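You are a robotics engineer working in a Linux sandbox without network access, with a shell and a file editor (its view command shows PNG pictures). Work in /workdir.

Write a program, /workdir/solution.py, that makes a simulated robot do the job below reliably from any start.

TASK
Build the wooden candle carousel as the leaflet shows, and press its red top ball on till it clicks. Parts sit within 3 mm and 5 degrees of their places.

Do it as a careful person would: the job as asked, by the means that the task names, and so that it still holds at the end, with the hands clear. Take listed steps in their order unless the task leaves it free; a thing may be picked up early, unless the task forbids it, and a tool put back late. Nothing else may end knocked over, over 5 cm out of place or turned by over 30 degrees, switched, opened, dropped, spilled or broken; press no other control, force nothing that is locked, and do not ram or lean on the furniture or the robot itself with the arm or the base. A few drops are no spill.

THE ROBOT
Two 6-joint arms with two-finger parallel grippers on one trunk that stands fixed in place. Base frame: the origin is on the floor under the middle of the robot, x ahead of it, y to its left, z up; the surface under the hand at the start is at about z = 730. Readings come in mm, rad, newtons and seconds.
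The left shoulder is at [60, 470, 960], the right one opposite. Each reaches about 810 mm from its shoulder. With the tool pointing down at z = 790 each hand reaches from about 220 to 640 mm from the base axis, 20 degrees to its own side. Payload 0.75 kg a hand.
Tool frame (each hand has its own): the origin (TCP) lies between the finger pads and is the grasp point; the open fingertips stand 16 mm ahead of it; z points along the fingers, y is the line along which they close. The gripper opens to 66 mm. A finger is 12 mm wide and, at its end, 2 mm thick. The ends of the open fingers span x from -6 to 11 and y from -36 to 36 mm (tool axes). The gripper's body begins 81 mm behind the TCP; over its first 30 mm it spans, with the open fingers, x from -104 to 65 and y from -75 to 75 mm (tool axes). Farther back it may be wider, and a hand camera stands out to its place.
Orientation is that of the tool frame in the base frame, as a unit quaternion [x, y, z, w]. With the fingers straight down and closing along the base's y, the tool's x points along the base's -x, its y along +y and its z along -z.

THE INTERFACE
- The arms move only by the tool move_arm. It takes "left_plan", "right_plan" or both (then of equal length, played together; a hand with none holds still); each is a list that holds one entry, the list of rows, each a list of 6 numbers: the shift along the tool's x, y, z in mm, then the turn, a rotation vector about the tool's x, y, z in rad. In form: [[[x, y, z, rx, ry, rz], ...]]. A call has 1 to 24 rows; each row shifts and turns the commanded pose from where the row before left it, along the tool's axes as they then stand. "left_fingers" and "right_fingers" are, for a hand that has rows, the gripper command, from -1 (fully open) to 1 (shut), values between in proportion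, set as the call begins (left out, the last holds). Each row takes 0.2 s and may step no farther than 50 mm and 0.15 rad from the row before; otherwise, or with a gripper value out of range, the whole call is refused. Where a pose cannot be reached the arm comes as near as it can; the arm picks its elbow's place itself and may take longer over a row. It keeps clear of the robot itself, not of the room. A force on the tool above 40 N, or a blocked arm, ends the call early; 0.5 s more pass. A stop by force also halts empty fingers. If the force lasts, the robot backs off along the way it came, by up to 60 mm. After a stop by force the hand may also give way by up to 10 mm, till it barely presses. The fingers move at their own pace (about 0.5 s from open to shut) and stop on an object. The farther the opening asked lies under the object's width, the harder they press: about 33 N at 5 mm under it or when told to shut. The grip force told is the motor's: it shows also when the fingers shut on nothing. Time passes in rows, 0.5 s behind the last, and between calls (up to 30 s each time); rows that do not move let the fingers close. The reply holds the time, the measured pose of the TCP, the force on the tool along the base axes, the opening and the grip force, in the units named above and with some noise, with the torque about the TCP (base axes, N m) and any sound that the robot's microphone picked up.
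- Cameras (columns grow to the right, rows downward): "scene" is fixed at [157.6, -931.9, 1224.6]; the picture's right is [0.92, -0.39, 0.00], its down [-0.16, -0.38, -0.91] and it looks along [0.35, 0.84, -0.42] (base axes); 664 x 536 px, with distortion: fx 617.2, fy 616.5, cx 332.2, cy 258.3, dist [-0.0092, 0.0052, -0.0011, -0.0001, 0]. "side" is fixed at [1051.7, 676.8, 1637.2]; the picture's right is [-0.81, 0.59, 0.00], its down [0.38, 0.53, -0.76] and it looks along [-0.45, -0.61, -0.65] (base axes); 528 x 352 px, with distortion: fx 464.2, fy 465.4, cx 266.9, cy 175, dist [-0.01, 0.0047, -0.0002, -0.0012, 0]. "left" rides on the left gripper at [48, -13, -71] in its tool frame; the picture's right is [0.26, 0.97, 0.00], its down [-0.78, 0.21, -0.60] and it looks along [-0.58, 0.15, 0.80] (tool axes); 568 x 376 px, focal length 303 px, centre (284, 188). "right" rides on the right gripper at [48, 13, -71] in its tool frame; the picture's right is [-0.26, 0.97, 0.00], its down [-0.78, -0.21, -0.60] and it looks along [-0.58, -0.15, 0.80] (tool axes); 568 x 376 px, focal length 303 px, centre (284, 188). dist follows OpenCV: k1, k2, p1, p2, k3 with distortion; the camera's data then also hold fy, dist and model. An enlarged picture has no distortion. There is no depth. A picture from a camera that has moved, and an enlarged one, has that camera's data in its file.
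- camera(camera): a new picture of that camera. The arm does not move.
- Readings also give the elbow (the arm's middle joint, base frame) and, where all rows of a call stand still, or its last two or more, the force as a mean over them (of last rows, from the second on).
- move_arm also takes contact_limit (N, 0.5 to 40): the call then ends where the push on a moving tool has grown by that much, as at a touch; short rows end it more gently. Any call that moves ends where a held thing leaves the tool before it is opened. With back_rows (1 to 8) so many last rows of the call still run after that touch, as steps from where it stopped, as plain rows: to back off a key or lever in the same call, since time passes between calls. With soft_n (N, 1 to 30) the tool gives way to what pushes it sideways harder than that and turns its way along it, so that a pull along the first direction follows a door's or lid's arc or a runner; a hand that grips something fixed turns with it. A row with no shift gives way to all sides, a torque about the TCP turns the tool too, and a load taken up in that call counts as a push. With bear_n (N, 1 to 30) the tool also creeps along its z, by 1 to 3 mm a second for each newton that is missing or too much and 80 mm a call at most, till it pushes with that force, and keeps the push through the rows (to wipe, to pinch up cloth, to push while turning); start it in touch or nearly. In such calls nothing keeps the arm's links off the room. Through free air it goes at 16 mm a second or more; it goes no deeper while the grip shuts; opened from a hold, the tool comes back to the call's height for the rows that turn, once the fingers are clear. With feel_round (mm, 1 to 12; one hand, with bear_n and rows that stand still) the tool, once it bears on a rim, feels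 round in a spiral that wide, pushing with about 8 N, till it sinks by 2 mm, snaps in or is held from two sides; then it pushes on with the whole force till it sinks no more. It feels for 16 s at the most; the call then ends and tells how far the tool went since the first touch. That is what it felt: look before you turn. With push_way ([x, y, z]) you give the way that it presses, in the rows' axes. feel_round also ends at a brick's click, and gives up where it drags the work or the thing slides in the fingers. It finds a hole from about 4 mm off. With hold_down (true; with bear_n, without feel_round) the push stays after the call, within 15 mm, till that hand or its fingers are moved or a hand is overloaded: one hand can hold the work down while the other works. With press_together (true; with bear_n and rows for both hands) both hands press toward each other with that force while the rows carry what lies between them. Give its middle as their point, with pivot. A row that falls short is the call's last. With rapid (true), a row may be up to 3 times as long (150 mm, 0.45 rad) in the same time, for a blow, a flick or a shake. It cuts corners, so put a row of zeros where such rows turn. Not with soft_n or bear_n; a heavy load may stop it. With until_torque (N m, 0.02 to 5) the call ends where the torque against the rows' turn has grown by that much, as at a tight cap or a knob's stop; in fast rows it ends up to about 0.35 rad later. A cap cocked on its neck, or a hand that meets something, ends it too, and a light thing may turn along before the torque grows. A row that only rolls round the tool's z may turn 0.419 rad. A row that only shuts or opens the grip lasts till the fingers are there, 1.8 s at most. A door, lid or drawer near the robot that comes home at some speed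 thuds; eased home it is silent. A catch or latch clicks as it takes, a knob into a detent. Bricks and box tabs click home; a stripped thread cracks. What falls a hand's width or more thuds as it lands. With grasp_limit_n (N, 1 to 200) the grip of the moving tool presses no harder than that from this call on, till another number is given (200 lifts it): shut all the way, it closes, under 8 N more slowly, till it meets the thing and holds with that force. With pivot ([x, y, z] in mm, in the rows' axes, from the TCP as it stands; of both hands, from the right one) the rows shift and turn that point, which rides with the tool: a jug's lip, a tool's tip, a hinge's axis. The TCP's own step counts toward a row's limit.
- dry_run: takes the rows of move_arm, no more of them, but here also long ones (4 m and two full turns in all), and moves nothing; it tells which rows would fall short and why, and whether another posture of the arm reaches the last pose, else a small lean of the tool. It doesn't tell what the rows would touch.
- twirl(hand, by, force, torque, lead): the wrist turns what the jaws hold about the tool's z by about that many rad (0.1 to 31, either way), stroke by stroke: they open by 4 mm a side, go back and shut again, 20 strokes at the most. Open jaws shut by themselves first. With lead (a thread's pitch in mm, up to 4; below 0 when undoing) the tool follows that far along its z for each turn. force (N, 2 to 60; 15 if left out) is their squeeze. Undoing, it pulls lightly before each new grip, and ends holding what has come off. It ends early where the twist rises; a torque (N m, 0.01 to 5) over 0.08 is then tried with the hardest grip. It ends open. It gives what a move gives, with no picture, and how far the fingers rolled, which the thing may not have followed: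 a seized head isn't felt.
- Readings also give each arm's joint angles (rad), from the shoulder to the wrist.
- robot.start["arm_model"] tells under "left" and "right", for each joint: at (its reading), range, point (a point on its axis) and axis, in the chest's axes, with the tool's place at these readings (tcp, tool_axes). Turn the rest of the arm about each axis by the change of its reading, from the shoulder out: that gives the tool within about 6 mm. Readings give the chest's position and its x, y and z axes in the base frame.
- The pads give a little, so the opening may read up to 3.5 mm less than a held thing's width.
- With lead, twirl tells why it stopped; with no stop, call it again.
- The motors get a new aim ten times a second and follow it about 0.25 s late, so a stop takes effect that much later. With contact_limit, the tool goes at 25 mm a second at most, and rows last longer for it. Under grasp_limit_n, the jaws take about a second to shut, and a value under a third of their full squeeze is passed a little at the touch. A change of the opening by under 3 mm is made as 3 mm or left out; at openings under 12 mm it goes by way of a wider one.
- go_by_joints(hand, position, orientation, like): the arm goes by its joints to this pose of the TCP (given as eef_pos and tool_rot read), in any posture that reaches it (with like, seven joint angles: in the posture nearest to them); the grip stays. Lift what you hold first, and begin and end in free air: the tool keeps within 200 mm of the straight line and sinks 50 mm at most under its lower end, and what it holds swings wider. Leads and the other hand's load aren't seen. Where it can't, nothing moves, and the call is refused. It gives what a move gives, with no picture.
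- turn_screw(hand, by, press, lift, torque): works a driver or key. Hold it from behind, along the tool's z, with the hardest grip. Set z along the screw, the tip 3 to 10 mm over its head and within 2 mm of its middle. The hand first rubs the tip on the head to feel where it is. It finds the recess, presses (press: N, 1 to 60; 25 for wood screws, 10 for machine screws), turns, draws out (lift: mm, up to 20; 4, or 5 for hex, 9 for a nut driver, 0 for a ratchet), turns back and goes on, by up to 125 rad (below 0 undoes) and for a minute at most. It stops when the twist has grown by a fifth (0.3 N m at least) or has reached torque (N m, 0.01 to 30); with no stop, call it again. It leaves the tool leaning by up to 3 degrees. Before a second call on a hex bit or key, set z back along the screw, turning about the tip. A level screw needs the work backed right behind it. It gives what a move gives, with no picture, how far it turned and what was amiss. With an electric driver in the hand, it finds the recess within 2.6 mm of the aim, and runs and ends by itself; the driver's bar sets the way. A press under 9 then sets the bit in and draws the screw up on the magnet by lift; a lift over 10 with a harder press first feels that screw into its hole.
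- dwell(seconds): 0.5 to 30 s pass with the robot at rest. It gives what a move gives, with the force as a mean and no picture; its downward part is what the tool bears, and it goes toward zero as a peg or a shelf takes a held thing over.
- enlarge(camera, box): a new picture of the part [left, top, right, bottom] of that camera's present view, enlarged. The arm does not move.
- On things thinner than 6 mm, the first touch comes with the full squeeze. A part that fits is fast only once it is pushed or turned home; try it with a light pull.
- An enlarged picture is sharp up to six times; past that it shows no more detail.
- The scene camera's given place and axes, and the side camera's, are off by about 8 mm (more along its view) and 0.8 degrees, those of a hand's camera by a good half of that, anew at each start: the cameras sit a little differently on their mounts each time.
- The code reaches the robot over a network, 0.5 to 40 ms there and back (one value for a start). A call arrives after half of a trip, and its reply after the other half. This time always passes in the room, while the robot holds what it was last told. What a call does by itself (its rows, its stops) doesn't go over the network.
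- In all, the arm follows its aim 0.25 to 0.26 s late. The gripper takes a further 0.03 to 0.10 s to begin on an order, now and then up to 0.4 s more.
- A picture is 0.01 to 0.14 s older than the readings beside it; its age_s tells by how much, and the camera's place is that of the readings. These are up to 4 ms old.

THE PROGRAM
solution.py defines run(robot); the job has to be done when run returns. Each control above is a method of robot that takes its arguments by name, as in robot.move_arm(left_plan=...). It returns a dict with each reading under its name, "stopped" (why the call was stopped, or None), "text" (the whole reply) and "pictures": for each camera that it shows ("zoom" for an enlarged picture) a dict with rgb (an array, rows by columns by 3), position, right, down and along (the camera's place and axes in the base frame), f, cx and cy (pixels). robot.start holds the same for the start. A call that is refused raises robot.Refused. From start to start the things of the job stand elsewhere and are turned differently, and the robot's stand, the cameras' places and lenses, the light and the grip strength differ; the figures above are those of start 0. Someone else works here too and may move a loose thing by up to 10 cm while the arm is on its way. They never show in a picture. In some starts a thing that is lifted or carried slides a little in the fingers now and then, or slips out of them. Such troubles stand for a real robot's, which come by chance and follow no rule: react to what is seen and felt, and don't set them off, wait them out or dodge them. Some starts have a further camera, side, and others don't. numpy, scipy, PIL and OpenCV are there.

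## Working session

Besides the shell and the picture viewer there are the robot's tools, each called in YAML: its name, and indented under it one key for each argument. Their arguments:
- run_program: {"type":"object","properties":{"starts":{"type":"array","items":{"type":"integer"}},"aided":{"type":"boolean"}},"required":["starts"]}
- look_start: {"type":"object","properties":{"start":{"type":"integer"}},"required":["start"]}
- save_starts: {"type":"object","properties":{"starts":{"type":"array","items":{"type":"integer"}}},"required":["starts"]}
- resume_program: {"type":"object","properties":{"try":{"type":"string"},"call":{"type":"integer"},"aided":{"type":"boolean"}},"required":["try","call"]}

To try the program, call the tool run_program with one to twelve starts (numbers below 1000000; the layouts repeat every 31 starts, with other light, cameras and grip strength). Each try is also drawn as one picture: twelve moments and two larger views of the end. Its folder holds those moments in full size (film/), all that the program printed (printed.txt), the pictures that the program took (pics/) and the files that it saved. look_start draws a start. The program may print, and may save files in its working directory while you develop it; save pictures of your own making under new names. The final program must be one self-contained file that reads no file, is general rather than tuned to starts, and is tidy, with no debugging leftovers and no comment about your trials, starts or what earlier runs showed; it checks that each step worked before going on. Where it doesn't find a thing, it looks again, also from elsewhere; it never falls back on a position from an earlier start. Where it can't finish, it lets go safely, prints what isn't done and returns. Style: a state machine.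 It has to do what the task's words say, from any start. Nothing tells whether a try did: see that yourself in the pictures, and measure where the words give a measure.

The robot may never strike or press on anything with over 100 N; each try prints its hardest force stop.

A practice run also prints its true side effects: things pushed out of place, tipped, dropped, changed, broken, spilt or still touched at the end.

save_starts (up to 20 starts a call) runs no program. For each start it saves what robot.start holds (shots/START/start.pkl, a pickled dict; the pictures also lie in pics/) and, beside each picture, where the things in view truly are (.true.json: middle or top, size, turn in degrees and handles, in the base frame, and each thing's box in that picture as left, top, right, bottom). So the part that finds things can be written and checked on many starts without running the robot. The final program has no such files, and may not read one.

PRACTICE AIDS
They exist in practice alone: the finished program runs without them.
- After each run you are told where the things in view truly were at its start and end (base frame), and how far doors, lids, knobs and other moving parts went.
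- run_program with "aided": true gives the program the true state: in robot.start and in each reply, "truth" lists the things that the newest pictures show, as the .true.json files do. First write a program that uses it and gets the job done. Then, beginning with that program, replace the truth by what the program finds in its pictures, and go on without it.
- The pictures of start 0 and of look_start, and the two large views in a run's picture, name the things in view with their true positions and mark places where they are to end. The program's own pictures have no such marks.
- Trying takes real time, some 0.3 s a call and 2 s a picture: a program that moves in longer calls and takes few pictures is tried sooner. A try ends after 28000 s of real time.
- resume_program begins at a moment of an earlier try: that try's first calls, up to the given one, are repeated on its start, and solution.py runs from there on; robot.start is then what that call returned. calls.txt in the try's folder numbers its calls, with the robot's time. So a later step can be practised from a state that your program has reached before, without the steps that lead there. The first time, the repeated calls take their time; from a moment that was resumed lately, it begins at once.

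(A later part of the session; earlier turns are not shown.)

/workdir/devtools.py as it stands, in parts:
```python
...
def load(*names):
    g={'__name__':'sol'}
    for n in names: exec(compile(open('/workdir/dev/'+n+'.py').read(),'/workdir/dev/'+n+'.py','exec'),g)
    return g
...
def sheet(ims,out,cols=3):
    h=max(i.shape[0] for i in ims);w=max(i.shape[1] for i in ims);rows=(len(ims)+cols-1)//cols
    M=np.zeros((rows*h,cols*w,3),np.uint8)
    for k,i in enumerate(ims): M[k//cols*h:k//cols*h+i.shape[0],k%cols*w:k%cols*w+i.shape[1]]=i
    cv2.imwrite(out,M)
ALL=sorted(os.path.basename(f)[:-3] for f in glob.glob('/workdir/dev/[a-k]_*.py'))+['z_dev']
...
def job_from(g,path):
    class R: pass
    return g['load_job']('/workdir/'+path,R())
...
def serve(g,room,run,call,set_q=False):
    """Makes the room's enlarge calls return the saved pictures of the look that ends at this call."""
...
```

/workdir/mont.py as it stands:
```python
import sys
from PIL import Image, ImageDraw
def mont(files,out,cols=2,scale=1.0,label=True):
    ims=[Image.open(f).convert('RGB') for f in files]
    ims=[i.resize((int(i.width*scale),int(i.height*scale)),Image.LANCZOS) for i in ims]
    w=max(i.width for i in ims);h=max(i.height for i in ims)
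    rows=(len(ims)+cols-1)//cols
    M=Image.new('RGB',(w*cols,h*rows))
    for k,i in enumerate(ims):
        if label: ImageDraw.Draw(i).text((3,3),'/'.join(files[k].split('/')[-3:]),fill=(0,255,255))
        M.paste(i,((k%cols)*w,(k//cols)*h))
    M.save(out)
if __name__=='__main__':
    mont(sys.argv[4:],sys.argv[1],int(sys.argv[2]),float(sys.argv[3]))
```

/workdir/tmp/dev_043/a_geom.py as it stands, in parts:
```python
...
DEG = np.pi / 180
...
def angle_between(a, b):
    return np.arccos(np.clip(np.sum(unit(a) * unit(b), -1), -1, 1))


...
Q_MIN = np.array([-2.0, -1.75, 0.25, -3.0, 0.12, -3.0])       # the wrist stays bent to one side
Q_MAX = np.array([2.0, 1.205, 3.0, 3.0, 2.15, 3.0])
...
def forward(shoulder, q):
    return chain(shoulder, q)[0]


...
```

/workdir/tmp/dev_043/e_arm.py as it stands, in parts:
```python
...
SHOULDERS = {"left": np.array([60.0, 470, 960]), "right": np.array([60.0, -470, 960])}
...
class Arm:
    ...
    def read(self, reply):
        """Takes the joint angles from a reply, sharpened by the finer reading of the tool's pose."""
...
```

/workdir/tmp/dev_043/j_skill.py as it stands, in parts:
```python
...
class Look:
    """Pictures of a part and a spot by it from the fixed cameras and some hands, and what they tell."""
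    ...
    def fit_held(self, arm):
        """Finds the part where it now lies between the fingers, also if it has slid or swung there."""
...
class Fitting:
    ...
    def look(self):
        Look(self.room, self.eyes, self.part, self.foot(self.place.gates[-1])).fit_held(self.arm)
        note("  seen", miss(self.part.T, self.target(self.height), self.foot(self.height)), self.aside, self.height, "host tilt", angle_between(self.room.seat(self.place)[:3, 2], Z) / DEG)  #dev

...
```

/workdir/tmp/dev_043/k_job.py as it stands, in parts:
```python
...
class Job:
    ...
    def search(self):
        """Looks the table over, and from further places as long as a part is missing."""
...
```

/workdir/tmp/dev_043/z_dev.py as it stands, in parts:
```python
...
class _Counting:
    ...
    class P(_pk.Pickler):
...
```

View /workdir/tmp/m.png

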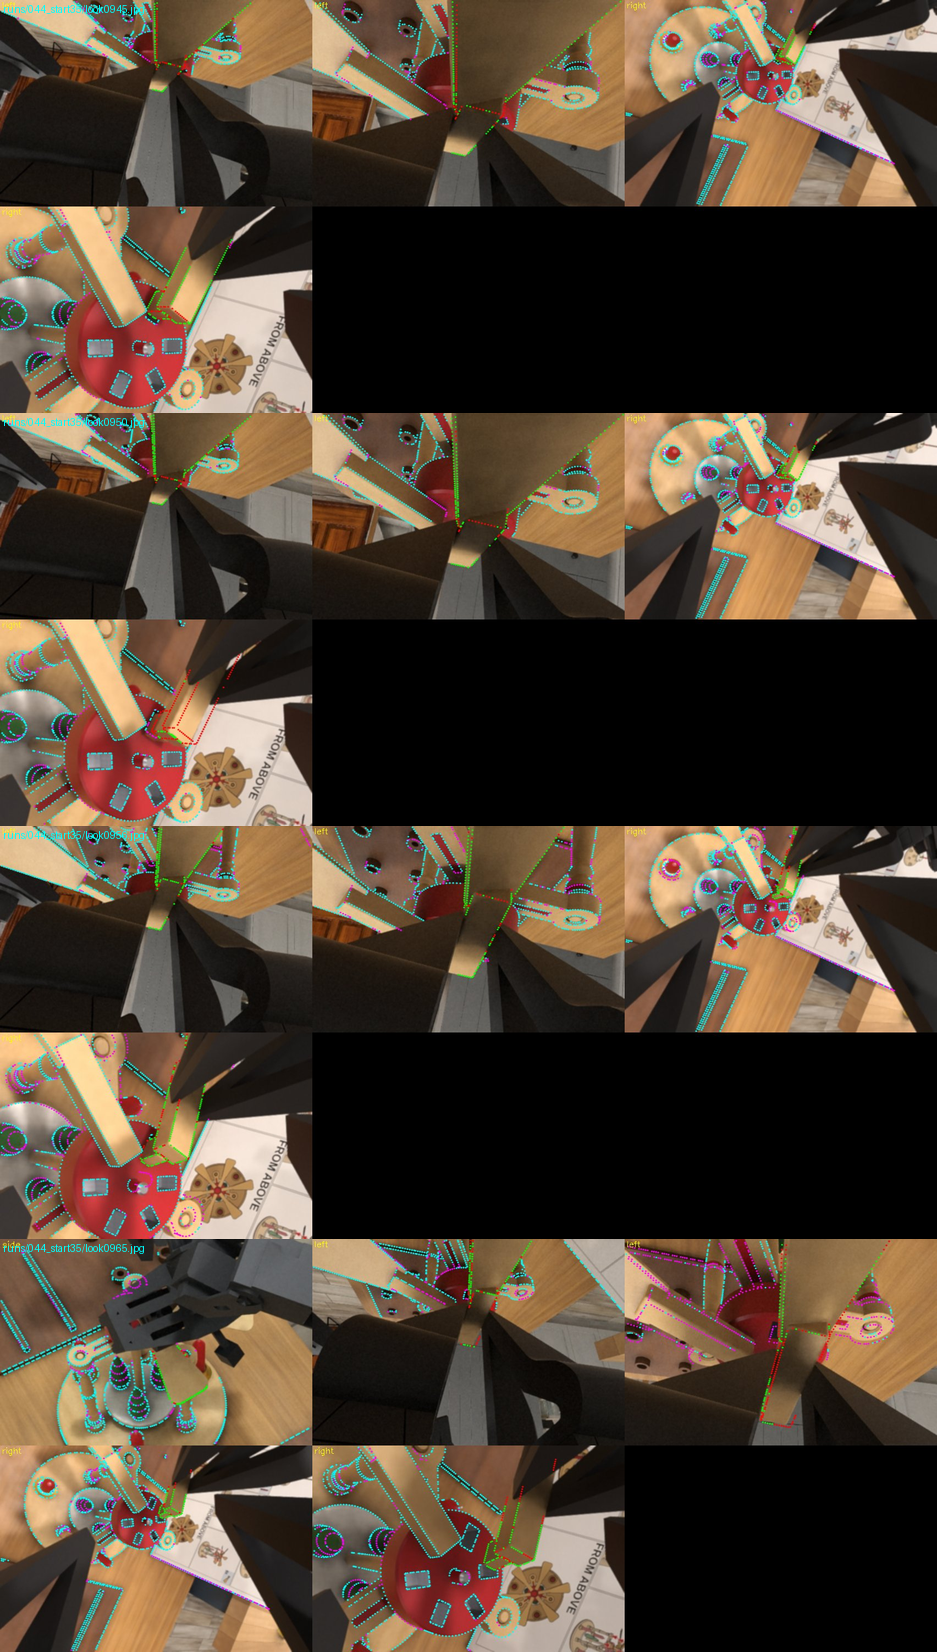

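```bash
cd /workdir && cat > tmp/q2.py <<'EOF'
from devtools import *
g=load(*ALL);globals().update({k:v for k,v in g.items() if k[0]!='_' and k not in('load','sheet','draw')})
M=np.loadtxt('runs/044_start35/moves.txt')
print(Q_MIN,Q_MAX)
L=M[M[:,0]==0]
for r in L[-92:-62]:
    q0,q1,cmd,q=r[3:9],r[9:15],r[15:21],r[21:27]
    T1,T=forward(SHOULDERS['left'],q1),forward(SHOULDERS['left'],q)
    print(int(r[1]),'goal',q1.round(2),'want',((q1-q0)*1000).round().astype(int),'err',((q-q1)*1000).round().astype(int),(T[:3,3]-T1[:3,3]).round(1))
EOF
./py tmp/q2.py; grep -n "Q_MIN\|Q_MAX" dev/a_geom.py; sed -n '/^def inverse/,/^def [a-z]/p' dev/a_geom.py; grep -n "age_s" -r dev | head; cat runs/044_start35/pics/$(ls runs/044_start35/pics | tail -2 | head -1)
```

```text
[-2.   -1.75  0.25 -3.    0.12 -3.  ] [2.   1.21 3.   3.   2.15 3.  ]
0 goal [-1.08  0.86  0.79  0.52  0.95 -0.67] want [ 0  2  6  0 -6  0] err [-1  0  1  8 -3 -5] [ 0.4 -0.4  0.5]
1 goal [-1.1   0.73  0.94  0.53  0.95 -0.7 ] want [ -26 -136  145   18    3  -34] err [-1 -1 -1  1  3 -1] [-0.1  0.3  0.9]
1 goal [-0.98  0.86  1.31  0.49  1.69 -2.61] want [  128   139   376   -41   736 -1917] err [-3  3 -4 -4  3 -2] [-1.6 -1.3 -0.8]
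1 goal [-0.96  0.86  1.39  0.49  1.62 -2.62] want [ 22  -5  79   5 -71  -7] err [  2   1 -11  -1   6  -1] [ 1.8 -1.5  1.7]
1 goal [-0.95  0.86  1.38  0.49  1.62 -2.62] want [ 0 -1 11 -2 -6  0] err [ 0  1 -5 -1  4  0] [ 0.3 -0.8  0.7]
1 goal [-0.94  0.86  1.44  0.5   1.57 -2.63] want [ 13   0  60  15 -58 -11] err [-3 -5  8 -2 -6 -8] [-1.7 -0.  -0.2]
1 goal [-0.94  0.86  1.45  0.51  1.56 -2.64] want [0 0 0 7 0 0] err [ 0  0  1  1 -1  0] [ 0.1  0.3 -0.3]
0 goal [-0.95  0.83  1.44  0.51  1.6  -2.63] want [ -3 -24  -4   4  38  10] err [ 1  6 -1  1  0  0] [ 0.1  0.7 -2. ]
1 goal [-0.95  0.81  1.45  0.51  1.62 -2.62] want [  0 -33   6   0  25  12] err [ 0 -2  1  0 -2 -1] [ 0.1 -0.2  0.2]
1 goal [-0.75  0.93  0.6  -0.57  1.15  1.04] want [  194   126  -849 -1087  -473  3660] err [ -2   8 -19   4   9 -11] [-0.5 -1.5  1.1]
1 goal [-0.76  1.02  0.42 -0.49  1.25  0.95] want [ -10   79 -161   81   93  -80] err [  0 -17  29  -3 -13   7] [-0.4  0.8  1.5]
1 goal [-0.76  1.03  0.42 -0.49  1.25  0.95] want [  0  28 -34   0  11  -2] err [  0  14 -32   3  20  -7] [0. 0. 1.]
1 goal [-0.76  1.04  0.38 -0.49  1.27  0.94] want [ 0  0  0  0  0 -2] err [ 0  0  3 -5  2  4] [-1.1  0.  -1.2]
1 goal [-0.76  1.04  0.39 -0.49  1.27  0.95] want [0 0 0 5 0 0] err [ 0  1 -3 -5  2  1] [-0.7 -0.6  0.6]
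1 goal [-0.76  1.04  0.38 -0.49  1.27  0.95] want [0 0 0 5 0 0] err [ 0  0 -1 -5  0  0] [-0.5 -0.6  0.7]
1 goal [-0.76  1.05  0.38 -0.49  1.27  0.95] want [0 0 0 5 0 0] err [ 0  0  0 -5  0  0] [-0.5 -0.5  0.6]
1 goal [-0.76  1.06  0.36 -0.49  1.27  0.94] want [  0  11 -20   5   1 -10] err [  0 -10  12  -2  -7   6] [-0.1 -0.2  2.5]
0 goal [-0.76  1.06  0.36 -0.49  1.27  0.94] want [  0  17 -12   4   6   0] err [  0  45 -94   9  45 -22] [ 1.  -0.7  0.9]
0 goal [-0.76  1.11  0.27 -0.48  1.32  0.92] want [ 0  4  3  0 -1  0] err [ 2  4  4 -7 -7  1] [ 0.9 -0.3 -3.2]
0 goal [-0.82  1.05  0.32 -0.28  1.31  0.92] want [-59 -63  49 200   0   0] err [ -1 -20  52  -3 -20   7] [-2.3  0.9 -4.4]
0 goal [-0.85  1.04  0.34 -0.18  1.29  0.77] want [ -27    6  -32  103    0 -165] err [  1  17 -33   0  14  -2] [ 1.  -0.5 -0.3]
0 goal [-0.85  1.06  0.31 -0.18  1.3   0.78] want [ 0  0  0  0  0 20] err [  0   2 -12   3   9  -4] [0.3 0.5 2.4]
1 goal [-0.85  1.06  0.3  -0.18  1.31  0.78] want [0 0 0 0 0 4] err [ -4   6 -45   2  22  -2] [-1.5 -2.2 11.4]
1 goal [-0.85  1.07  0.26 -0.16  1.38  0.78] want [ 0  3  6 17 44  0] err [ -1 -19  80  -1 -37   3] [ -1.8   1.4 -14.5]
0 goal [-0.87  1.04  0.32 -0.11  1.34  0.7 ] want [-19  -4 -21  54   0 -84] err [ -1 -27  29   2 -17  -1] [-0.3 -0.2  8.4]
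1 goal [-0.88  1.02  0.35 -0.07  1.32  0.7 ] want [-13   0   0  40   0   0] err [  1 -18  54  -3 -32   3] [-0.1  0.8 -5.9]
1 goal [-0.87  1.    0.4  -0.1   1.29  0.72] want [ 10   0   0 -32   0  20] err [  3 -13  35  -4 -19   0] [ 0.3  1.4 -3.4]
0 goal [-0.87  0.99  0.44 -0.12  1.27  0.73] want [  4   0   0 -18   0  10] err [  2 -26  58  -4 -37   5] [ 0.1  1.2 -1.4]
1 goal [-0.88  0.98  0.47 -0.06  1.24  0.68] want [-19  16 -29  65   0 -54] err [  4  -9  13  -4 -13   1] [2.1 0.8 2.5]
1 goal [-0.88  0.97  0.48 -0.07  1.23  0.71] want [ 0  0  0 -8 12 24] err [  0   0   3   0 -11  -8] [ 0.9 -1.3  0.1]
116:Q_MIN = np.array([-2.0, -1.75, 0.25, -3.0, 0.12, -3.0])       # the wrist stays bent to one side
117:Q_MAX = np.array([2.0, 1.205, 3.0, 3.0, 2.15, 3.0])
def inverse(shoulder, T):
    """Joint angles for tool poses; NaN if out of reach."""
    d = T[..., :3, 3] - HAND_LENGTH * T[..., :3, 2] - shoulder
    reach = np.linalg.norm(d, axis=-1)
    with np.errstate(invalid="ignore"):
        at_shoulder = np.arccos((UPPER_ARM ** 2 + reach ** 2 - FOREARM ** 2) / (2 * UPPER_ARM * reach))
        at_elbow = np.arccos((UPPER_ARM ** 2 + FOREARM ** 2 - reach ** 2) / (2 * UPPER_ARM * FOREARM))
    q0 = np.arctan2(d[..., 1], d[..., 0])
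    q1 = np.arccos(d[..., 2] / reach) - at_shoulder - UPPER_BEND
    q2 = np.pi - at_elbow + UPPER_BEND
    fore = axis_turn(2, q0) @ axis_turn(1, q1 + q2 - np.pi / 2)
    M = np.swapaxes(fore, -1, -2) @ T[..., :3, :3] @ axis_turn(1, -np.pi / 2)
    q3 = np.arctan2(M[..., 1, 0], -M[..., 2, 0])
    q4 = np.arccos(np.clip(M[..., 0, 0], -1, 1))
    q5 = np.arctan2(M[..., 0, 1], M[..., 0, 2])
    return np.stack([q0, q1, q2, q3, q4, q5], -1)
{"position": [395.6, -124.1, 1051.4], "right": [0.6841, 0.4882, 0.5419], "down": [0.405, -0.8721, 0.2744], "along": [0.6065, 0.0318, -0.7944], "f": 303.2, "cx": 284.0, "cy": 188.0, "age_s": 0.023}
```

```bash
cd /workdir && grep -n "UPPER_BEND =\|UPPER_ARM, " dev/a_geom.py | head -3; cat > tmp/q3.py <<'EOF'
from devtools import *
import re
g=load('a_geom');globals().update({k:v for k,v in g.items() if k[0]!='_' and k not in('load','sheet','draw')})
S={0:np.array([60.0,470,960]),1:np.array([60.0,-470,960])}
rows=[]
for f in sorted(glob.glob('runs/0[34]*/moves.txt')):
    if int(f[5:8])<34: continue
    M=np.loadtxt(f,ndmin=2)
    for r in M:
        s=S[int(r[0])];q0,q1,q=r[3:9],r[9:15],r[21:27]
        T0,T1,T=forward(s,np.array([q0,q1,q]))
        if np.linalg.norm(T1[:3,3]-T0[:3,3])<15 and r[1]: rows.append((q1[2],np.linalg.norm(T[:3,3]-T1[:3,3]),r[2],int(f[5:8])*1000+int(f.split('start')[1].split('/')[0])))
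R=np.array(rows)
for a,b in zip([0,.3,.35,.4,.45,.5,.55,.6,.7,.8,1,1.5],[.3,.35,.4,.45,.5,.55,.6,.7,.8,1,1.5,3]):
    m=(R[:,0]>=a)&(R[:,0]<b)
    if m.any(): print(a,b,m.sum(),'held',int(R[m,2].sum()),'med %.1f p90 %.1f max %.1f'%(np.median(R[m,1]),np.percentile(R[m,1],90),R[m,1].max()),len(set(R[m,3])),'runs')
# views that disagree
n=bad=0
for f in sorted(glob.glob('runs/0[34]*/log.txt')):
    if int(f[5:8])<37: continue
    L=open(f).read().split('\n')
    for l,nx in zip(L,L[1:]):
        if ' look ' in l and ' seen ' in nx:
            n+=1;v=re.findall(r'(\w\w)(\d\.\d\d)/(\d+)',l.split('low')[0])
            if any(float(s)<0.4 and int(k)>200 for _,s,k in v): bad+=1;print(f[5:16],l[:120])
print(n,bad)
EOF
./py tmp/q3.py; grep -h "seen \[" runs/03[78]*/log.txt runs/044*/log.txt | ./py -c "
import sys,re,numpy as np
v=np.array([[float(x) for x in re.search(r'seen \[(.*?)\]',l)[1].split(',')] for l in sys.stdin])
a=np.hypot(v[:,3],v[:,4]);print(len(a),np.percentile(a,[50,90,97,99]),np.sort(a)[-32:].round(1))"
```

```text
115:UPPER_ARM, UPPER_BEND, FOREARM, HAND_LENGTH = 305.94, 0.19740, 300.0, 199.7
0 0.3 22 held 22 med 8.2 p90 14.1 max 27.5 1 runs
0.3 0.35 8 held 8 med 7.4 p90 12.1 max 12.9 1 runs
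0.35 0.4 20 held 20 med 1.0 p90 6.8 max 7.8 1 runs
0.4 0.45 7 held 7 med 2.5 p90 4.4 max 5.2 1 runs
0.45 0.5 18 held 18 med 2.0 p90 4.1 max 7.7 3 runs
0.5 0.55 7 held 7 med 0.9 p90 1.8 max 2.6 3 runs
0.55 0.6 17 held 17 med 1.1 p90 3.9 max 5.1 4 runs
0.6 0.7 64 held 61 med 1.4 p90 3.9 max 7.1 9 runs
0.7 0.8 88 held 84 med 1.2 p90 3.2 max 8.4 10 runs
0.8 1 534 held 463 med 0.9 p90 2.4 max 8.9 17 runs
1 1.5 1117 held 941 med 0.8 p90 1.9 max 5.6 18 runs
1.5 3 654 held 393 med 0.9 p90 2.5 max 5.4 20 runs
037_start32 [146 208s 292r] look tree 0.63 ri0.58/385 ri0.37/562 le0.84/212 le0.93/422 low 0.75/348 post sd [0.34, 0.35, 0.17]
037_start32 [154 214s 303r] look tree 0.64 ri0.58/383 ri0.38/547 le0.85/232 le0.89/506 low 0.80/260 post sd [0.33, 0.33, 0.16]
037_start32 [955 1192s 2032r] look vane 0.72 sc0.31/477 ri0.91/431 ri0.92/501 le0.72/308 le0.75/636 low 0.68/380 post sd [0.31, 0.35
037_start32 [997 1264s 2171r] look vane 0.75 sc0.88/355 si0.87/368 le0.93/529 le0.86/763 ri0.24/124 ri0.22/384 low 0.25/210 ball sd 
037_start32 [1007 1272s 2185r] look vane 0.76 sc0.90/418 si0.85/352 le0.88/549 le0.80/746 ri0.37/88 ri0.30/322 low 0.38/210 ball sd 
037_start32 [1014 1279s 2198r] look vane 0.78 si0.89/311 le0.91/548 le0.87/666 ri0.34/84 ri0.27/267 low 0.42/312 post sd [0.32, 0.44
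037_start44 [590 699s 1059r] look frame 0.83 sc0.35/779 si0.90/696 ri0.82/648 ri0.89/897 le0.88/929 le0.93/2228 low 0.82/543 tree sd
038_start10 [545 585s 918r] look frame 0.84 sc0.34/545 si0.92/782 ri0.81/644 ri0.88/946 le0.91/870 le0.92/1797 low 0.64/736 leaflet 
038_start10 [978 1212s 2119r] look vane 0.75 sc0.36/523 si0.80/374 le0.82/399 le0.85/431 ri0.92/354 ri0.82/557 low 0.59/682 leaflet 
038_start6/ [224 259s 385r] look tree 0.70 sc0.17/319 si0.80/224 le0.70/417 le0.62/616 ri0.84/339 ri0.92/651 low 0.66/186 tree sd [0
041_start10 [914 1217s 1832r] look frame 0.78 sc0.28/1198 si0.90/877 ri0.90/684 ri0.90/805 le0.86/854 le0.91/1927 low 0.76/362 tree 
042_start6/ [1475 2260s 3004r] look vane 0.72 sc0.33/525 si0.66/411 le0.86/378 le0.84/378 ri0.79/350 ri0.87/766 low 0.47/465 vane sd
044_start1/ [621 734s 1176r] look candle 0.71 sc0.97/419 si0.86/116 ri0.41/164 ri0.27/338 le0.93/108 le0.82/381 low 0.81/1230 turnta
044_start1/ [629 738s 1185r] look candle 0.73 sc0.89/367 si0.57/140 ri0.65/124 ri0.36/253 le0.77/88 le0.92/318 low 0.79/1197 post sd
044_start35 [204 235s 349r] look tree 0.66 le0.78/517 le0.78/710 ri0.77/150 ri0.15/336 low 0.70/212 hub sd [0.36, 0.4, 0.19]
044_start35 [950 1102s 1889r] look vane 0.66 le0.87/414 le0.90/708 ri0.77/235 ri0.11/505 low 0.82/644 hub sd [0.34, 0.35, 0.2]
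1134 16
1053 [ 0.53851648  1.3         2.49452553 17.30151703] [ 2.5  2.5  2.5  2.6  2.6  3.3  3.4  3.4  3.7  3.9  4.1  4.3  4.7  5.2
  5.2  6.2  6.8 12.1 16.5 16.7 17.1 17.5 17.6 17.7 17.8 18.3 18.8 19.3
 19.9 20.2 22.8 24. ]
```

```bash
cd /workdir && V=NOTHING ./lg 044_start35 190 32; sed -n 198,206p runs/044_start35/calls.txt; cat > tmp/q4.py <<'EOF'
from devtools import *
import json
run='044_start35'
calls=[int(l.split()[0]) for l in open(f'runs/{run}/calls.txt') if 'enlarge' in l]
pics=sorted(int(os.path.basename(f).split('_')[0]) for f in glob.glob(f'runs/{run}/pics/*_zoom.png'))
m=dict(zip(calls[::-1],pics[::-1]))
ims=[]
for c in (201,202,203,204,947,948,949,950):
    print(c,open(f'runs/{run}/pics/{m[c]:03d}_zoom.json').read())
for a,b in ((203,204),(949,950)):
    A,B=[json.load(open(f'runs/{run}/pics/{m[c]:03d}_zoom.json')) for c in (a,b)]
    ia,ib=[cv2.imread(f'runs/{run}/pics/{m[c]:03d}_zoom.png') for c in (a,b)]
    s=B['f']/A['f'];W=np.array([[s,0,B['cx']-s*A['cx']+0.5*s-0.5],[0,s,B['cy']-s*A['cy']+0.5*s-0.5]])
    w=cv2.warpAffine(ia,W,ib.shape[1::-1],flags=cv2.INTER_CUBIC)
    ims+=[w,ib,np.clip(128+2*(w.astype(int)-cv2.GaussianBlur(ib,(0,0),2)),0,255).astype(np.uint8)]
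sheet([cv2.resize(i,(426,282),interpolation=cv2.INTER_AREA) for i in ims],'tmp/m.png',3)
EOF
./py tmp/q4.py
```

```text
190 ===== carry
190 carry 1.83 1.83 None
190 ===== fit
197 look tree 0.80 le0.80/517 le0.76/736 ri0.88/100 ri0.92/213 low 0.71/220 hub sd [0.33 0.33 0.15]
197   seen [2.6 1.2 0.0 -0.1 -0.7 0.3] 2.84 25.91 host tilt 0.02
198   step 17.91 1.42 18.89
199   step 10.89 1.3 14.1
200   step 10.2 0.4 10.44
204 look tree 0.66 le0.78/517 le0.78/710 ri0.77/150 ri0.15/336 low 0.70/212 hub sd [0.36 0.4 0.19]
204   seen [-1.8 0.4 0.0 0.4 1.4 -0.3] 1.89 9.32 host tilt 0.05
205   step 9.32 2.34 6.24
206   step 9.2 0.59 8.11
207   step 3.7 0.58 6.08
208   step 2.08 0.95 3.56
212 look tree 0.84 le0.85/514 le0.76/703 ri0.92/170 ri0.91/361 low 0.70/216 hub sd [0.32 0.32 0.13]
212   seen [0.0 0.4 0.0 -0.3 -0.7 0.6] 0.43 3.68 host tilt 0.03
213   step 0.5 1.36 2.56
214   step 0.5 1.05 2.86
215   step 0.5 1.07 3.13
219 look tree 0.79 le0.84/522 le0.71/721 ri0.77/161 ri0.89/351 low 0.67/208 hub sd [0.32 0.32 0.13]
219   seen [0.2 0.4 0.0 -0.2 -0.6 -0.2] 0.46 3.6 host tilt 0.02
220   step 0.5 0.89 1.84
224 look tree 0.84 le0.85/523 le0.81/718 ri0.86/173 ri0.86/354 low 0.71/208 hub sd [0.31 0.32 0.13]
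224   seen [-0.3 0.2 0.0 0.5 -0.6 -0.7] 0.36 1.81 host tilt 0.03
231 look tree 0.89 si0.87/150 le0.89/386 le0.88/706 ri0.92/184 ri0.93/386 low 0.68/212 hub sd [0.25 0.26 0.12]
231 built [0.2 0.2 0.1 0.2 0.0 -0.8] True
231 ===== choose
231 plan tree 2.91 right -45 0.0
231 ===== fetch
236 look tree 0.89 sc0.89/181 si0.85/264 ri0.85/375 ri0.93/610 low 0.56/1989 rack tray sd [0.32 0.35 0.19]
241 at grasp [0.0 0.8 -1.7 -0.2 -0.2 -0.1]
242 width 18.0 of 18.0
198 233.1 s move_arm
199 234.2 s move_arm
200 235.0 s move_arm
201 235.0 s enlarge
202 235.2 s enlarge
203 235.3 s enlarge
204 235.5 s enlarge
205 238.2 s move_arm
206 239.0 s move_arm
201 {"position": [461.1, 3.6, 819.1], "right": [0.9334, 0.3348, -0.1289], "down": [0.1862, -0.145, 0.9718], "along": [0.3066, -0.9311, -0.1978], "f": 303.2, "cx": 284.0, "cy": 188.0, "age_s": 0.046}
202 {"position": [461.0, 3.8, 818.7], "right": [0.9331, 0.3353, -0.1295], "down": [0.1871, -0.1453, 0.9716], "along": [0.3069, -0.9309, -0.1984], "f": 420.6, "cx": 243.1, "cy": 260.8, "age_s": 0.039}
203 {"position": [496.9, -223.2, 843.9], "right": [-0.7237, 0.2904, 0.6262], "down": [0.6802, 0.1465, 0.7183], "along": [0.1168, 0.9457, -0.3035], "f": 303.2, "cx": 284.0, "cy": 188.0, "age_s": 0.048}
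204 {"position": [496.9, -223.2, 843.9], "right": [-0.7237, 0.2903, 0.6261], "down": [0.6802, 0.1465, 0.7183], "along": [0.1169, 0.9457, -0.3035], "f": 619.4, "cx": 304.4, "cy": 380.1, "age_s": 0.037}
947 {"position": [475.1, 25.1, 971.4], "right": [0.9865, 0.1262, -0.1053], "down": [0.1349, -0.256, 0.9572], "along": [0.0938, -0.9584, -0.2695], "f": 303.2, "cx": 284.0, "cy": 188.0, "age_s": 0.037}
948 {"position": [476.1, 25.7, 970.8], "right": [0.9861, 0.1282, -0.1059], "down": [0.1361, -0.2565, 0.9569], "along": [0.0955, -0.958, -0.2704], "f": 511.0, "cx": 268.0, "cy": 316.9, "age_s": 0.023}
949 {"position": [395.6, -124.1, 1051.4], "right": [0.6841, 0.4882, 0.5419], "down": [0.405, -0.8721, 0.2744], "along": [0.6065, 0.0318, -0.7944], "f": 303.2, "cx": 284.0, "cy": 188.0, "age_s": 0.023}
950 {"position": [395.6, -124.0, 1051.4], "right": [0.6841, 0.4882, 0.5419], "down": [0.405, -0.8721, 0.2744], "along": [0.6066, 0.0318, -0.7944], "f": 647.4, "cx": 290.4, "cy": 365.2, "age_s": 0.035}
```

View /workdir/tmp/m.png

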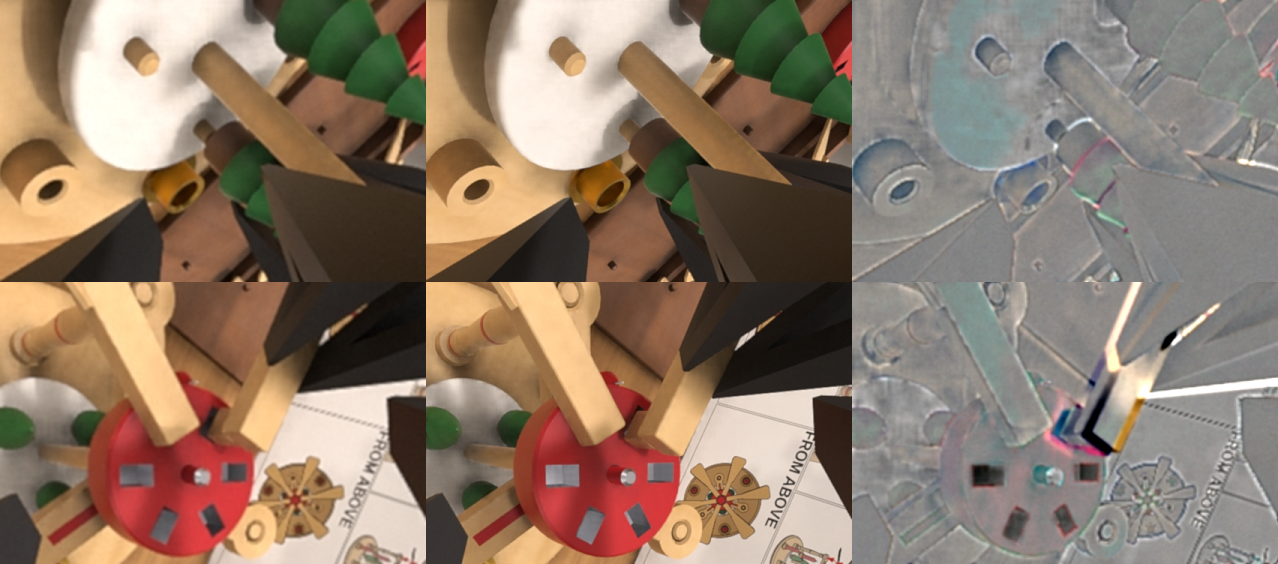

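```bash
cd /workdir && cat > tmp/q5.py <<'EOF'
from devtools import *
import json
for run in ['044_start35','044_start1','044_start13','044_start69','043_start20','043_start21','038_start10','038_start6']:
    if not os.path.isdir(f'runs/{run}/pics'): continue
    calls=[int(l.split()[0]) for l in open(f'runs/{run}/calls.txt') if 'enlarge' in l]
    pics=sorted(int(os.path.basename(f).split('_')[0]) for f in glob.glob(f'runs/{run}/pics/*_zoom.json'))
    m=dict(zip(calls[::-1],pics[::-1]));P={c:np.array(json.load(open(f'runs/{run}/pics/{n:03d}_zoom.json'))['position']) for c,n in m.items()}
    d=[(np.linalg.norm(P[c]-P[c-1]),c) for c in P if c-1 in P and np.linalg.norm(P[c]-P[c-1])<20 and abs(P[c][1])<600 and P[c][2]<1200]
    v=np.array(d)[:,0];print(run,len(v),np.percentile(v,[50,90,99]).round(2),[(c,round(x,1)) for x,c in sorted(d)[-6:]])
EOF
./py tmp/q5.py; sed -n 120,170p dev/z_dev.py; df -h /workdir | tail -1
```

```text
044_start35 224 [0.1  0.14 1.39] [(38, np.float64(0.7)), (380, np.float64(0.7)), (948, np.float64(1.3)), (963, np.float64(1.4)), (755, np.float64(1.5)), (1034, np.float64(1.7))]
044_start1 300 [0.1  0.22 0.52] [(1409, np.float64(0.5)), (1044, np.float64(0.5)), (422, np.float64(0.5)), (137, np.float64(0.5)), (1335, np.float64(0.6)), (1350, np.float64(1.3))]
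044_start13 279 [0.1  0.22 0.52] [(674, np.float64(0.5)), (87, np.float64(0.5)), (991, np.float64(0.5)), (52, np.float64(0.6)), (760, np.float64(0.8)), (1065, np.float64(0.9))]
044_start69 317 [0.1  0.22 0.56] [(1280, np.float64(0.5)), (1006, np.float64(0.5)), (51, np.float64(0.6)), (38, np.float64(0.6)), (1526, np.float64(0.6)), (1030, np.float64(0.8))]
043_start20 303 [0.1  0.22 0.51] [(375, np.float64(0.5)), (698, np.float64(0.5)), (278, np.float64(0.5)), (785, np.float64(0.7)), (382, np.float64(0.7)), (1095, np.float64(0.7))]
043_start21 332 [0.1  0.22 0.57] [(78, np.float64(0.5)), (111, np.float64(0.5)), (68, np.float64(0.6)), (245, np.float64(2.1)), (1206, np.float64(2.4)), (296, np.float64(3.0))]
038_start10 295 [0.1  0.33 0.71] [(1274, np.float64(0.7)), (431, np.float64(0.7)), (1098, np.float64(0.7)), (1340, np.float64(0.7)), (381, np.float64(1.1)), (1188, np.float64(2.0))]
038_start6 272 [0.1  0.2  0.61] [(293, np.float64(0.5)), (38, np.float64(0.5)), (1311, np.float64(0.6)), (1116, np.float64(0.7)), (550, np.float64(0.8)), (1352, np.float64(0.9))]
    DEV['states'] = DEV.get('states', 0) + 1
    if built >= cfg.get('until', 99) or DEV['states'] > cfg.get('states', 9999) or _os.path.exists('/workdir/STOP'):
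        raise _Stop()


def _dropping(shares):
    real = Fitting.arrive
    def arrive(self):
        if shares.get(self.part.name):
            share, arm, room = shares[self.part.name].pop(0), self.arm, self.room
            room.travel(room.other(arm), REST)
            arm.touch_up = np.eye(4)
            path = Space(room, arm).route(arm.solve(self.tool(self.place.depth + HOVER)), arm.width, 6, 0.05)
            if path is not None:
                arm.follow(path[:max(int(len(path) * share), 1)], 32.0)
                note('EV DROP', self.part.name, (apply(arm.tool @ arm.grip, self.part.shape.middle) - room.base.p).round().tolist())
                arm.fingers(min(arm.width + 20, OPEN), 3); arm.fingers(0, 4)
                raise Stopped('practice drop', arm)
        real(self)
    Fitting.arrive = arrive


class _Stop(Exception):
    pass


def run(robot):
    DEV['out'] = open('log.txt', 'w')
    cfg = DEV['cfg'] = _js.load(open('/workdir/cfg.json'))
    cfg.update(cfg.get('by', {}).get(_os.getcwd().split('start')[-1], {}))
    if cfg.get('drop'): _dropping(cfg['drop'])
    robot = _Counting(robot)
    if cfg.get('resume'):
        job = load_job('/workdir/' + cfg['resume'], robot)
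        DEV['calls'] = int(_re.search(r'ck(\d+)', cfg['resume']).group(1))
        for a in job.room.arms: a.__dict__.setdefault('trail', np.array([a.q])); a.sounds = job.room.__dict__.setdefault('sounds', [])
        for k, v in dict(setback=None, setbacks=0, turns=0, best=0, spurned=[], handovers=0, inspected=False, surveyed=True).items(): job.__dict__.setdefault(k, v)
        if cfg.get('state'): job.state = cfg['state']
    else:
        job = Job(robot)
    _pk.dump(job.room.lenses, open('lenses.pkl', 'wb'))
    try:
        if cfg.get('script'): exec(open('/workdir/' + cfg['script']).read(), dict(globals(), job=job, room=job.room, robot=robot))
        else: job.run()
    except _Stop: pass
    except Exception:
        import traceback; traceback.print_exc(file=DEV['out']); DEV['out'].flush(); print('crashed')
    for b in job.room.bodies() if job.room.base else []:
        if b.place or b is job.room.base: note('end', b.name, apply(inv(job.room.base.T), b.p).round(1).tolist() if b.place else b.p.round(1).tolist(), 'tilt %.1f' % (angle_between(b.up, Z) / DEG), 'head %.1f' % (heading(inv(job.room.base.T) @ b.T) / DEG))
/dev/vda        252G   13G   69G  16% /
```

```bash
cd /workdir && V=NOTHING ./lg 044_start1 1292 62; ls runs/044_start1/look13*
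```

```text
1292 look hub 0.79 ri0.79/101 low 0.78/624 vane sd [0.51 0.47 0.61]
1292 EV turned -23.9 [np.float64(-0.22005346262266273) np.float64(-0.11375848044190524)]
1292 ===== choose
1292 plan ball 3.2 left 60 0.0
1292 ===== fetch
1298 look ball 0.64 sc0.50/581 si0.82/237 le0.65/228 le0.72/387 low 0.81/411 base sd [0.31 0.46 0.16]
1300 at grasp [0.4 -0.0 -0.4 0.1 0.0 0.0]
1301 width 20.4 of 21.8
1305 look ball 0.71 si0.80/189 le0.63/232 le0.72/321 low 0.85/2067 rack tray sd [0.42 0.52 0.24]
1306 ===== carry
1306 carry 0.94 0.94 None
1306 ===== fit
1315 look ball 0.86 si0.87/240 le0.87/216 le0.82/398 ri0.88/192 ri0.87/423 low 0.64/354 hub sd [0.31 0.31 0.2]
1315   seen [0.3 -1.3 0.0 0.8 -0.2 -1.1] 1.32 23.1 host tilt 0.12
1316   step 15.1 2.02 14.22
1317   step 10.3 0.59 10.96
1322 look ball 0.83 si0.88/236 le0.81/224 le0.79/359 ri0.93/172 ri0.80/372 low 0.60/322 hub sd [0.31 0.32 0.19]
1322   seen [0.2 1.2 -0.0 1.7 0.6 -0.7] 1.2 9.83 host tilt 0.12
1323   step 9.83 0.68 10.78
1324   step 3.8 0.48 6.18
1325   step 2.18 0.39 2.71
1330 look ball 0.77 si0.83/192 le0.90/221 le0.74/345 ri0.90/156 ri0.61/329 low 0.55/287 hub sd [0.31 0.33 0.21]
1330   seen [0.1 0.3 -0.0 0.8 0.3 0.5] 0.33 2.77 host tilt 0.13
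1331   step 0.5 0.6 4.01
1332   step 0.5 1.1 0.66
1337 look ball 0.67 si0.55/204 le0.62/232 le0.68/372 ri0.74/136 ri0.76/273 low 0.56/303 hub sd [0.31 0.33 0.28]
1337   seen [-1.6 6.7 -0.0 18.7 4.7 0.2] 6.92 1.76 host tilt 0.42
1338   step 9.3 2.52 8.36
1339   step 9.3 3.23 13.53
1340   step 11.3 1.31 8.21
1341   step 9.3 2.63 9.04
1343     locate left 0 0.65 2560.41 0.78
1343     locate left 1 0.63 2505.82 1.27
1346 look ball 0.76 si0.83/242 le0.68/224 le0.60/354 ri0.90/196 ri0.85/397 low 0.52/332 hub sd [0.32 0.34 0.21]
1346   seen [-1.1 -9.6 0.0 -12.1 -0.4 -4.5] 9.68 9.76 host tilt 0.31
1347   step 9.76 0.15 8.96
1349     locate left 0 0.57 2790.27 1.89
1349     locate left 1 0.6 2734.21 3.11
1352 look ball 0.47 si0.28/234 le0.24/223 le0.13/343 ri0.90/192 ri0.80/388 low 0.25/327 hub sd [0.37 0.42 0.33]
1352 SETBACK the ball is not in the left hand as it should be
1352 ===== recover
1356 follow base 0.81 [0.0 -0.0 0.0 0.0 0.0 -0.0]
1359 look ball 0.71 si0.81/240 le0.66/205 le0.66/329 low 0.25/164 hub sd [0.36 0.44 0.27]
1359 ===== carry
1359 carry 0.97 0.97 None
1359 ===== fit
1367 look ball 0.88 si0.92/249 le0.78/226 le0.91/398 ri0.86/196 ri0.90/404 low 0.59/350 hub sd [0.3 0.32 0.19]
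1367   seen [1.0 -0.3 0.0 -0.4 -0.1 0.2] 1.0 21.92 host tilt 0.26
1368   step 13.92 0.73 14.44
1369   step 10.3 0.54 9.01
1374 look ball 0.84 si0.91/232 le0.78/223 le0.77/351 ri0.93/176 ri0.84/378 low 0.53/313 hub sd [0.3 0.31 0.17]
1374   seen [-0.1 0.6 -0.0 -0.3 -0.3 -0.2] 0.6 8.89 host tilt 0.19
1375   step 3.8 0.31 6.04
1376   step 2.04 1.73 1.67
1381 look ball 0.80 si0.79/192 le0.78/218 le0.72/343 ri0.81/148 ri0.88/348 low 0.52/286 hub sd [0.3 0.32 0.18]
1381   seen [0.4 -0.1 0.0 0.6 -0.5 1.4] 0.43 1.68 host tilt 0.64
1388 look ball 0.83 si0.90/232 le0.84/220 le0.87/448 ri0.67/192 ri0.83/416 low 0.59/296 post sd [0.28 0.29 0.16]
1388 built [0.7 0.3 0.0 0.3 0.4 1.3] True
1388 ===== choose
1388 ===== press
1388 press plan 2.2
1393 look ball 0.79 sc0.84/320 ri0.35/68 ri0.86/149 low 0.70/333 vane sd [0.33 0.45 0.14]
runs/044_start1/look1305.jpg
runs/044_start1/look1315.jpg
runs/044_start1/look1322.jpg
runs/044_start1/look1330.jpg
runs/044_start1/look1337.jpg
runs/044_start1/look1346.jpg
runs/044_start1/look1352.jpg
runs/044_start1/look1359.jpg
runs/044_start1/look1367.jpg
runs/044_start1/look1374.jpg
runs/044_start1/look1381.jpg
runs/044_start1/look1388.jpg
runs/044_start1/look1393.jpg
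```

```bash
cd /workdir && ./py mont.py tmp/m.png 1 0.6 runs/044_start1/look1330.jpg runs/044_start1/look1337.jpg runs/044_start1/look1352.jpg
```

```text
(no output)
```

View /workdir/tmp/m.png

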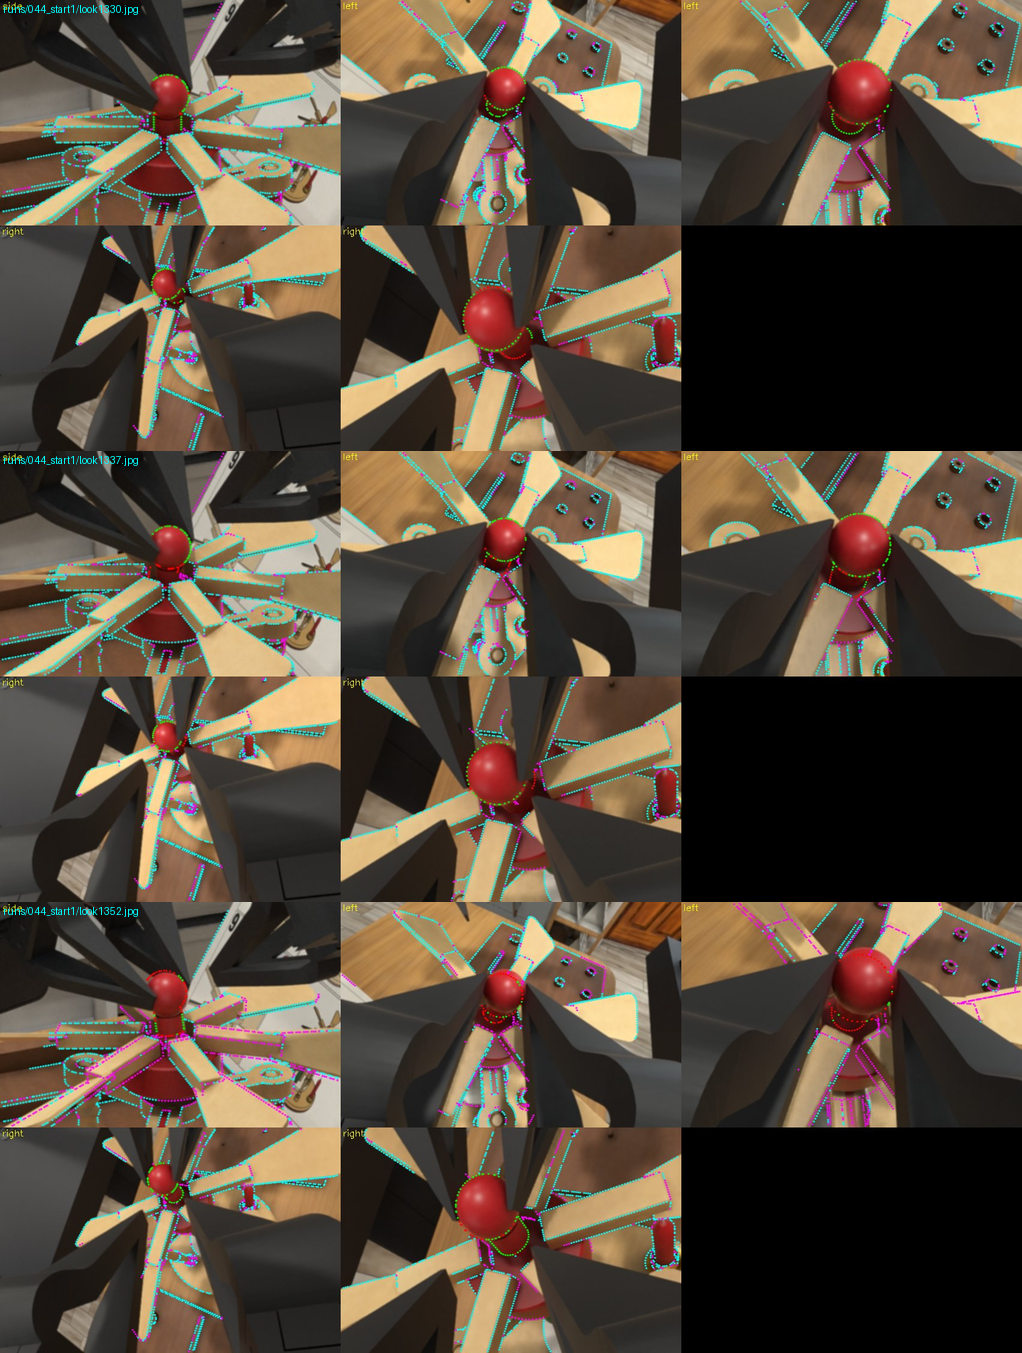

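```bash
cd /workdir && cat > tmp/q6.py <<'EOF'
from devtools import *
g=load(*ALL);globals().update({k:v for k,v in g.items() if k[0]!='_' and k not in('load','sheet','draw')})
real=g['agreement']
for run,lk,call in [('044_start1',1332,1337),('044_start1',1341,1346),('044_start35',952,956),('044_start35',946,950)]:
    job=job_from(g,f'runs/{run}/lk{lk:04d}.pkl');room=job.room;serve(g,room,run,call)
    arms,part,spot=job.look_args;look=Look(room,arms,part,spot);T0=part.T;out=[]
    def spy(views,group,bodies,*a):
        r=real(views,group,bodies,*a)
        if views is look.views and group[0] is part: out.append('%.2f/%d@%.0f'%(*r,angle_between(part.up,T0[:3,2])/DEG))
        return r
    g['agreement']=spy
    try: look.fit_held([a for a in room.arms if a.held][0])
    except Setback as e: print(e)
    g['agreement']=real
    print(run,call,*out)
EOF
./py tmp/q6.py; cat dev/d_vision.py | sed -n '/^def agreement/,/^def /p'
```

```text
044_start1 1337 0.66/1196@0 0.67/1212@1 0.66/1144@19 0.59/1122@15 0.67/1060@29 0.60/1064@22 0.59/1112@29 0.64/1075@29 0.53/1190@50 0.47/1158@48 0.38/1348@90 0.34/1431@95 0.67/1218@19 0.67/1218@19
044_start1 1346 0.44/1396@6 0.60/1399@19 0.48/1349@17 0.45/1422@14 0.46/1258@35 0.59/1392@19 0.48/1285@30 0.49/1284@29 0.41/1337@55 0.39/1310@52 0.36/1401@80 0.37/1350@67 0.76/1414@19 0.76/1414@19
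044_start35 956 0.34/1648@1 0.81/1791@21 0.81/1841@21 0.81/1841@21
044_start35 950 0.66/1864@1 0.60/1829@3 0.56/1894@13 0.56/1897@6 0.66/1873@1 0.30/2856@15 0.40/1810@31 0.26/2346@30 0.18/2231@42 0.26/2929@19 0.26/1871@92 0.18/2632@101 0.66/1863@1 0.66/1863@1
def agreement(views, bodies, others=()):
    """The share of the bodies' edges that the pictures bear out, and their length in px."""
    found, length = sum((c.agreement() for c in contours(views, bodies, others)), np.zeros(2))
    return found / max(length, 1.0), length


def hunt(views, bodies, prior, others=(), draws=1200):
```

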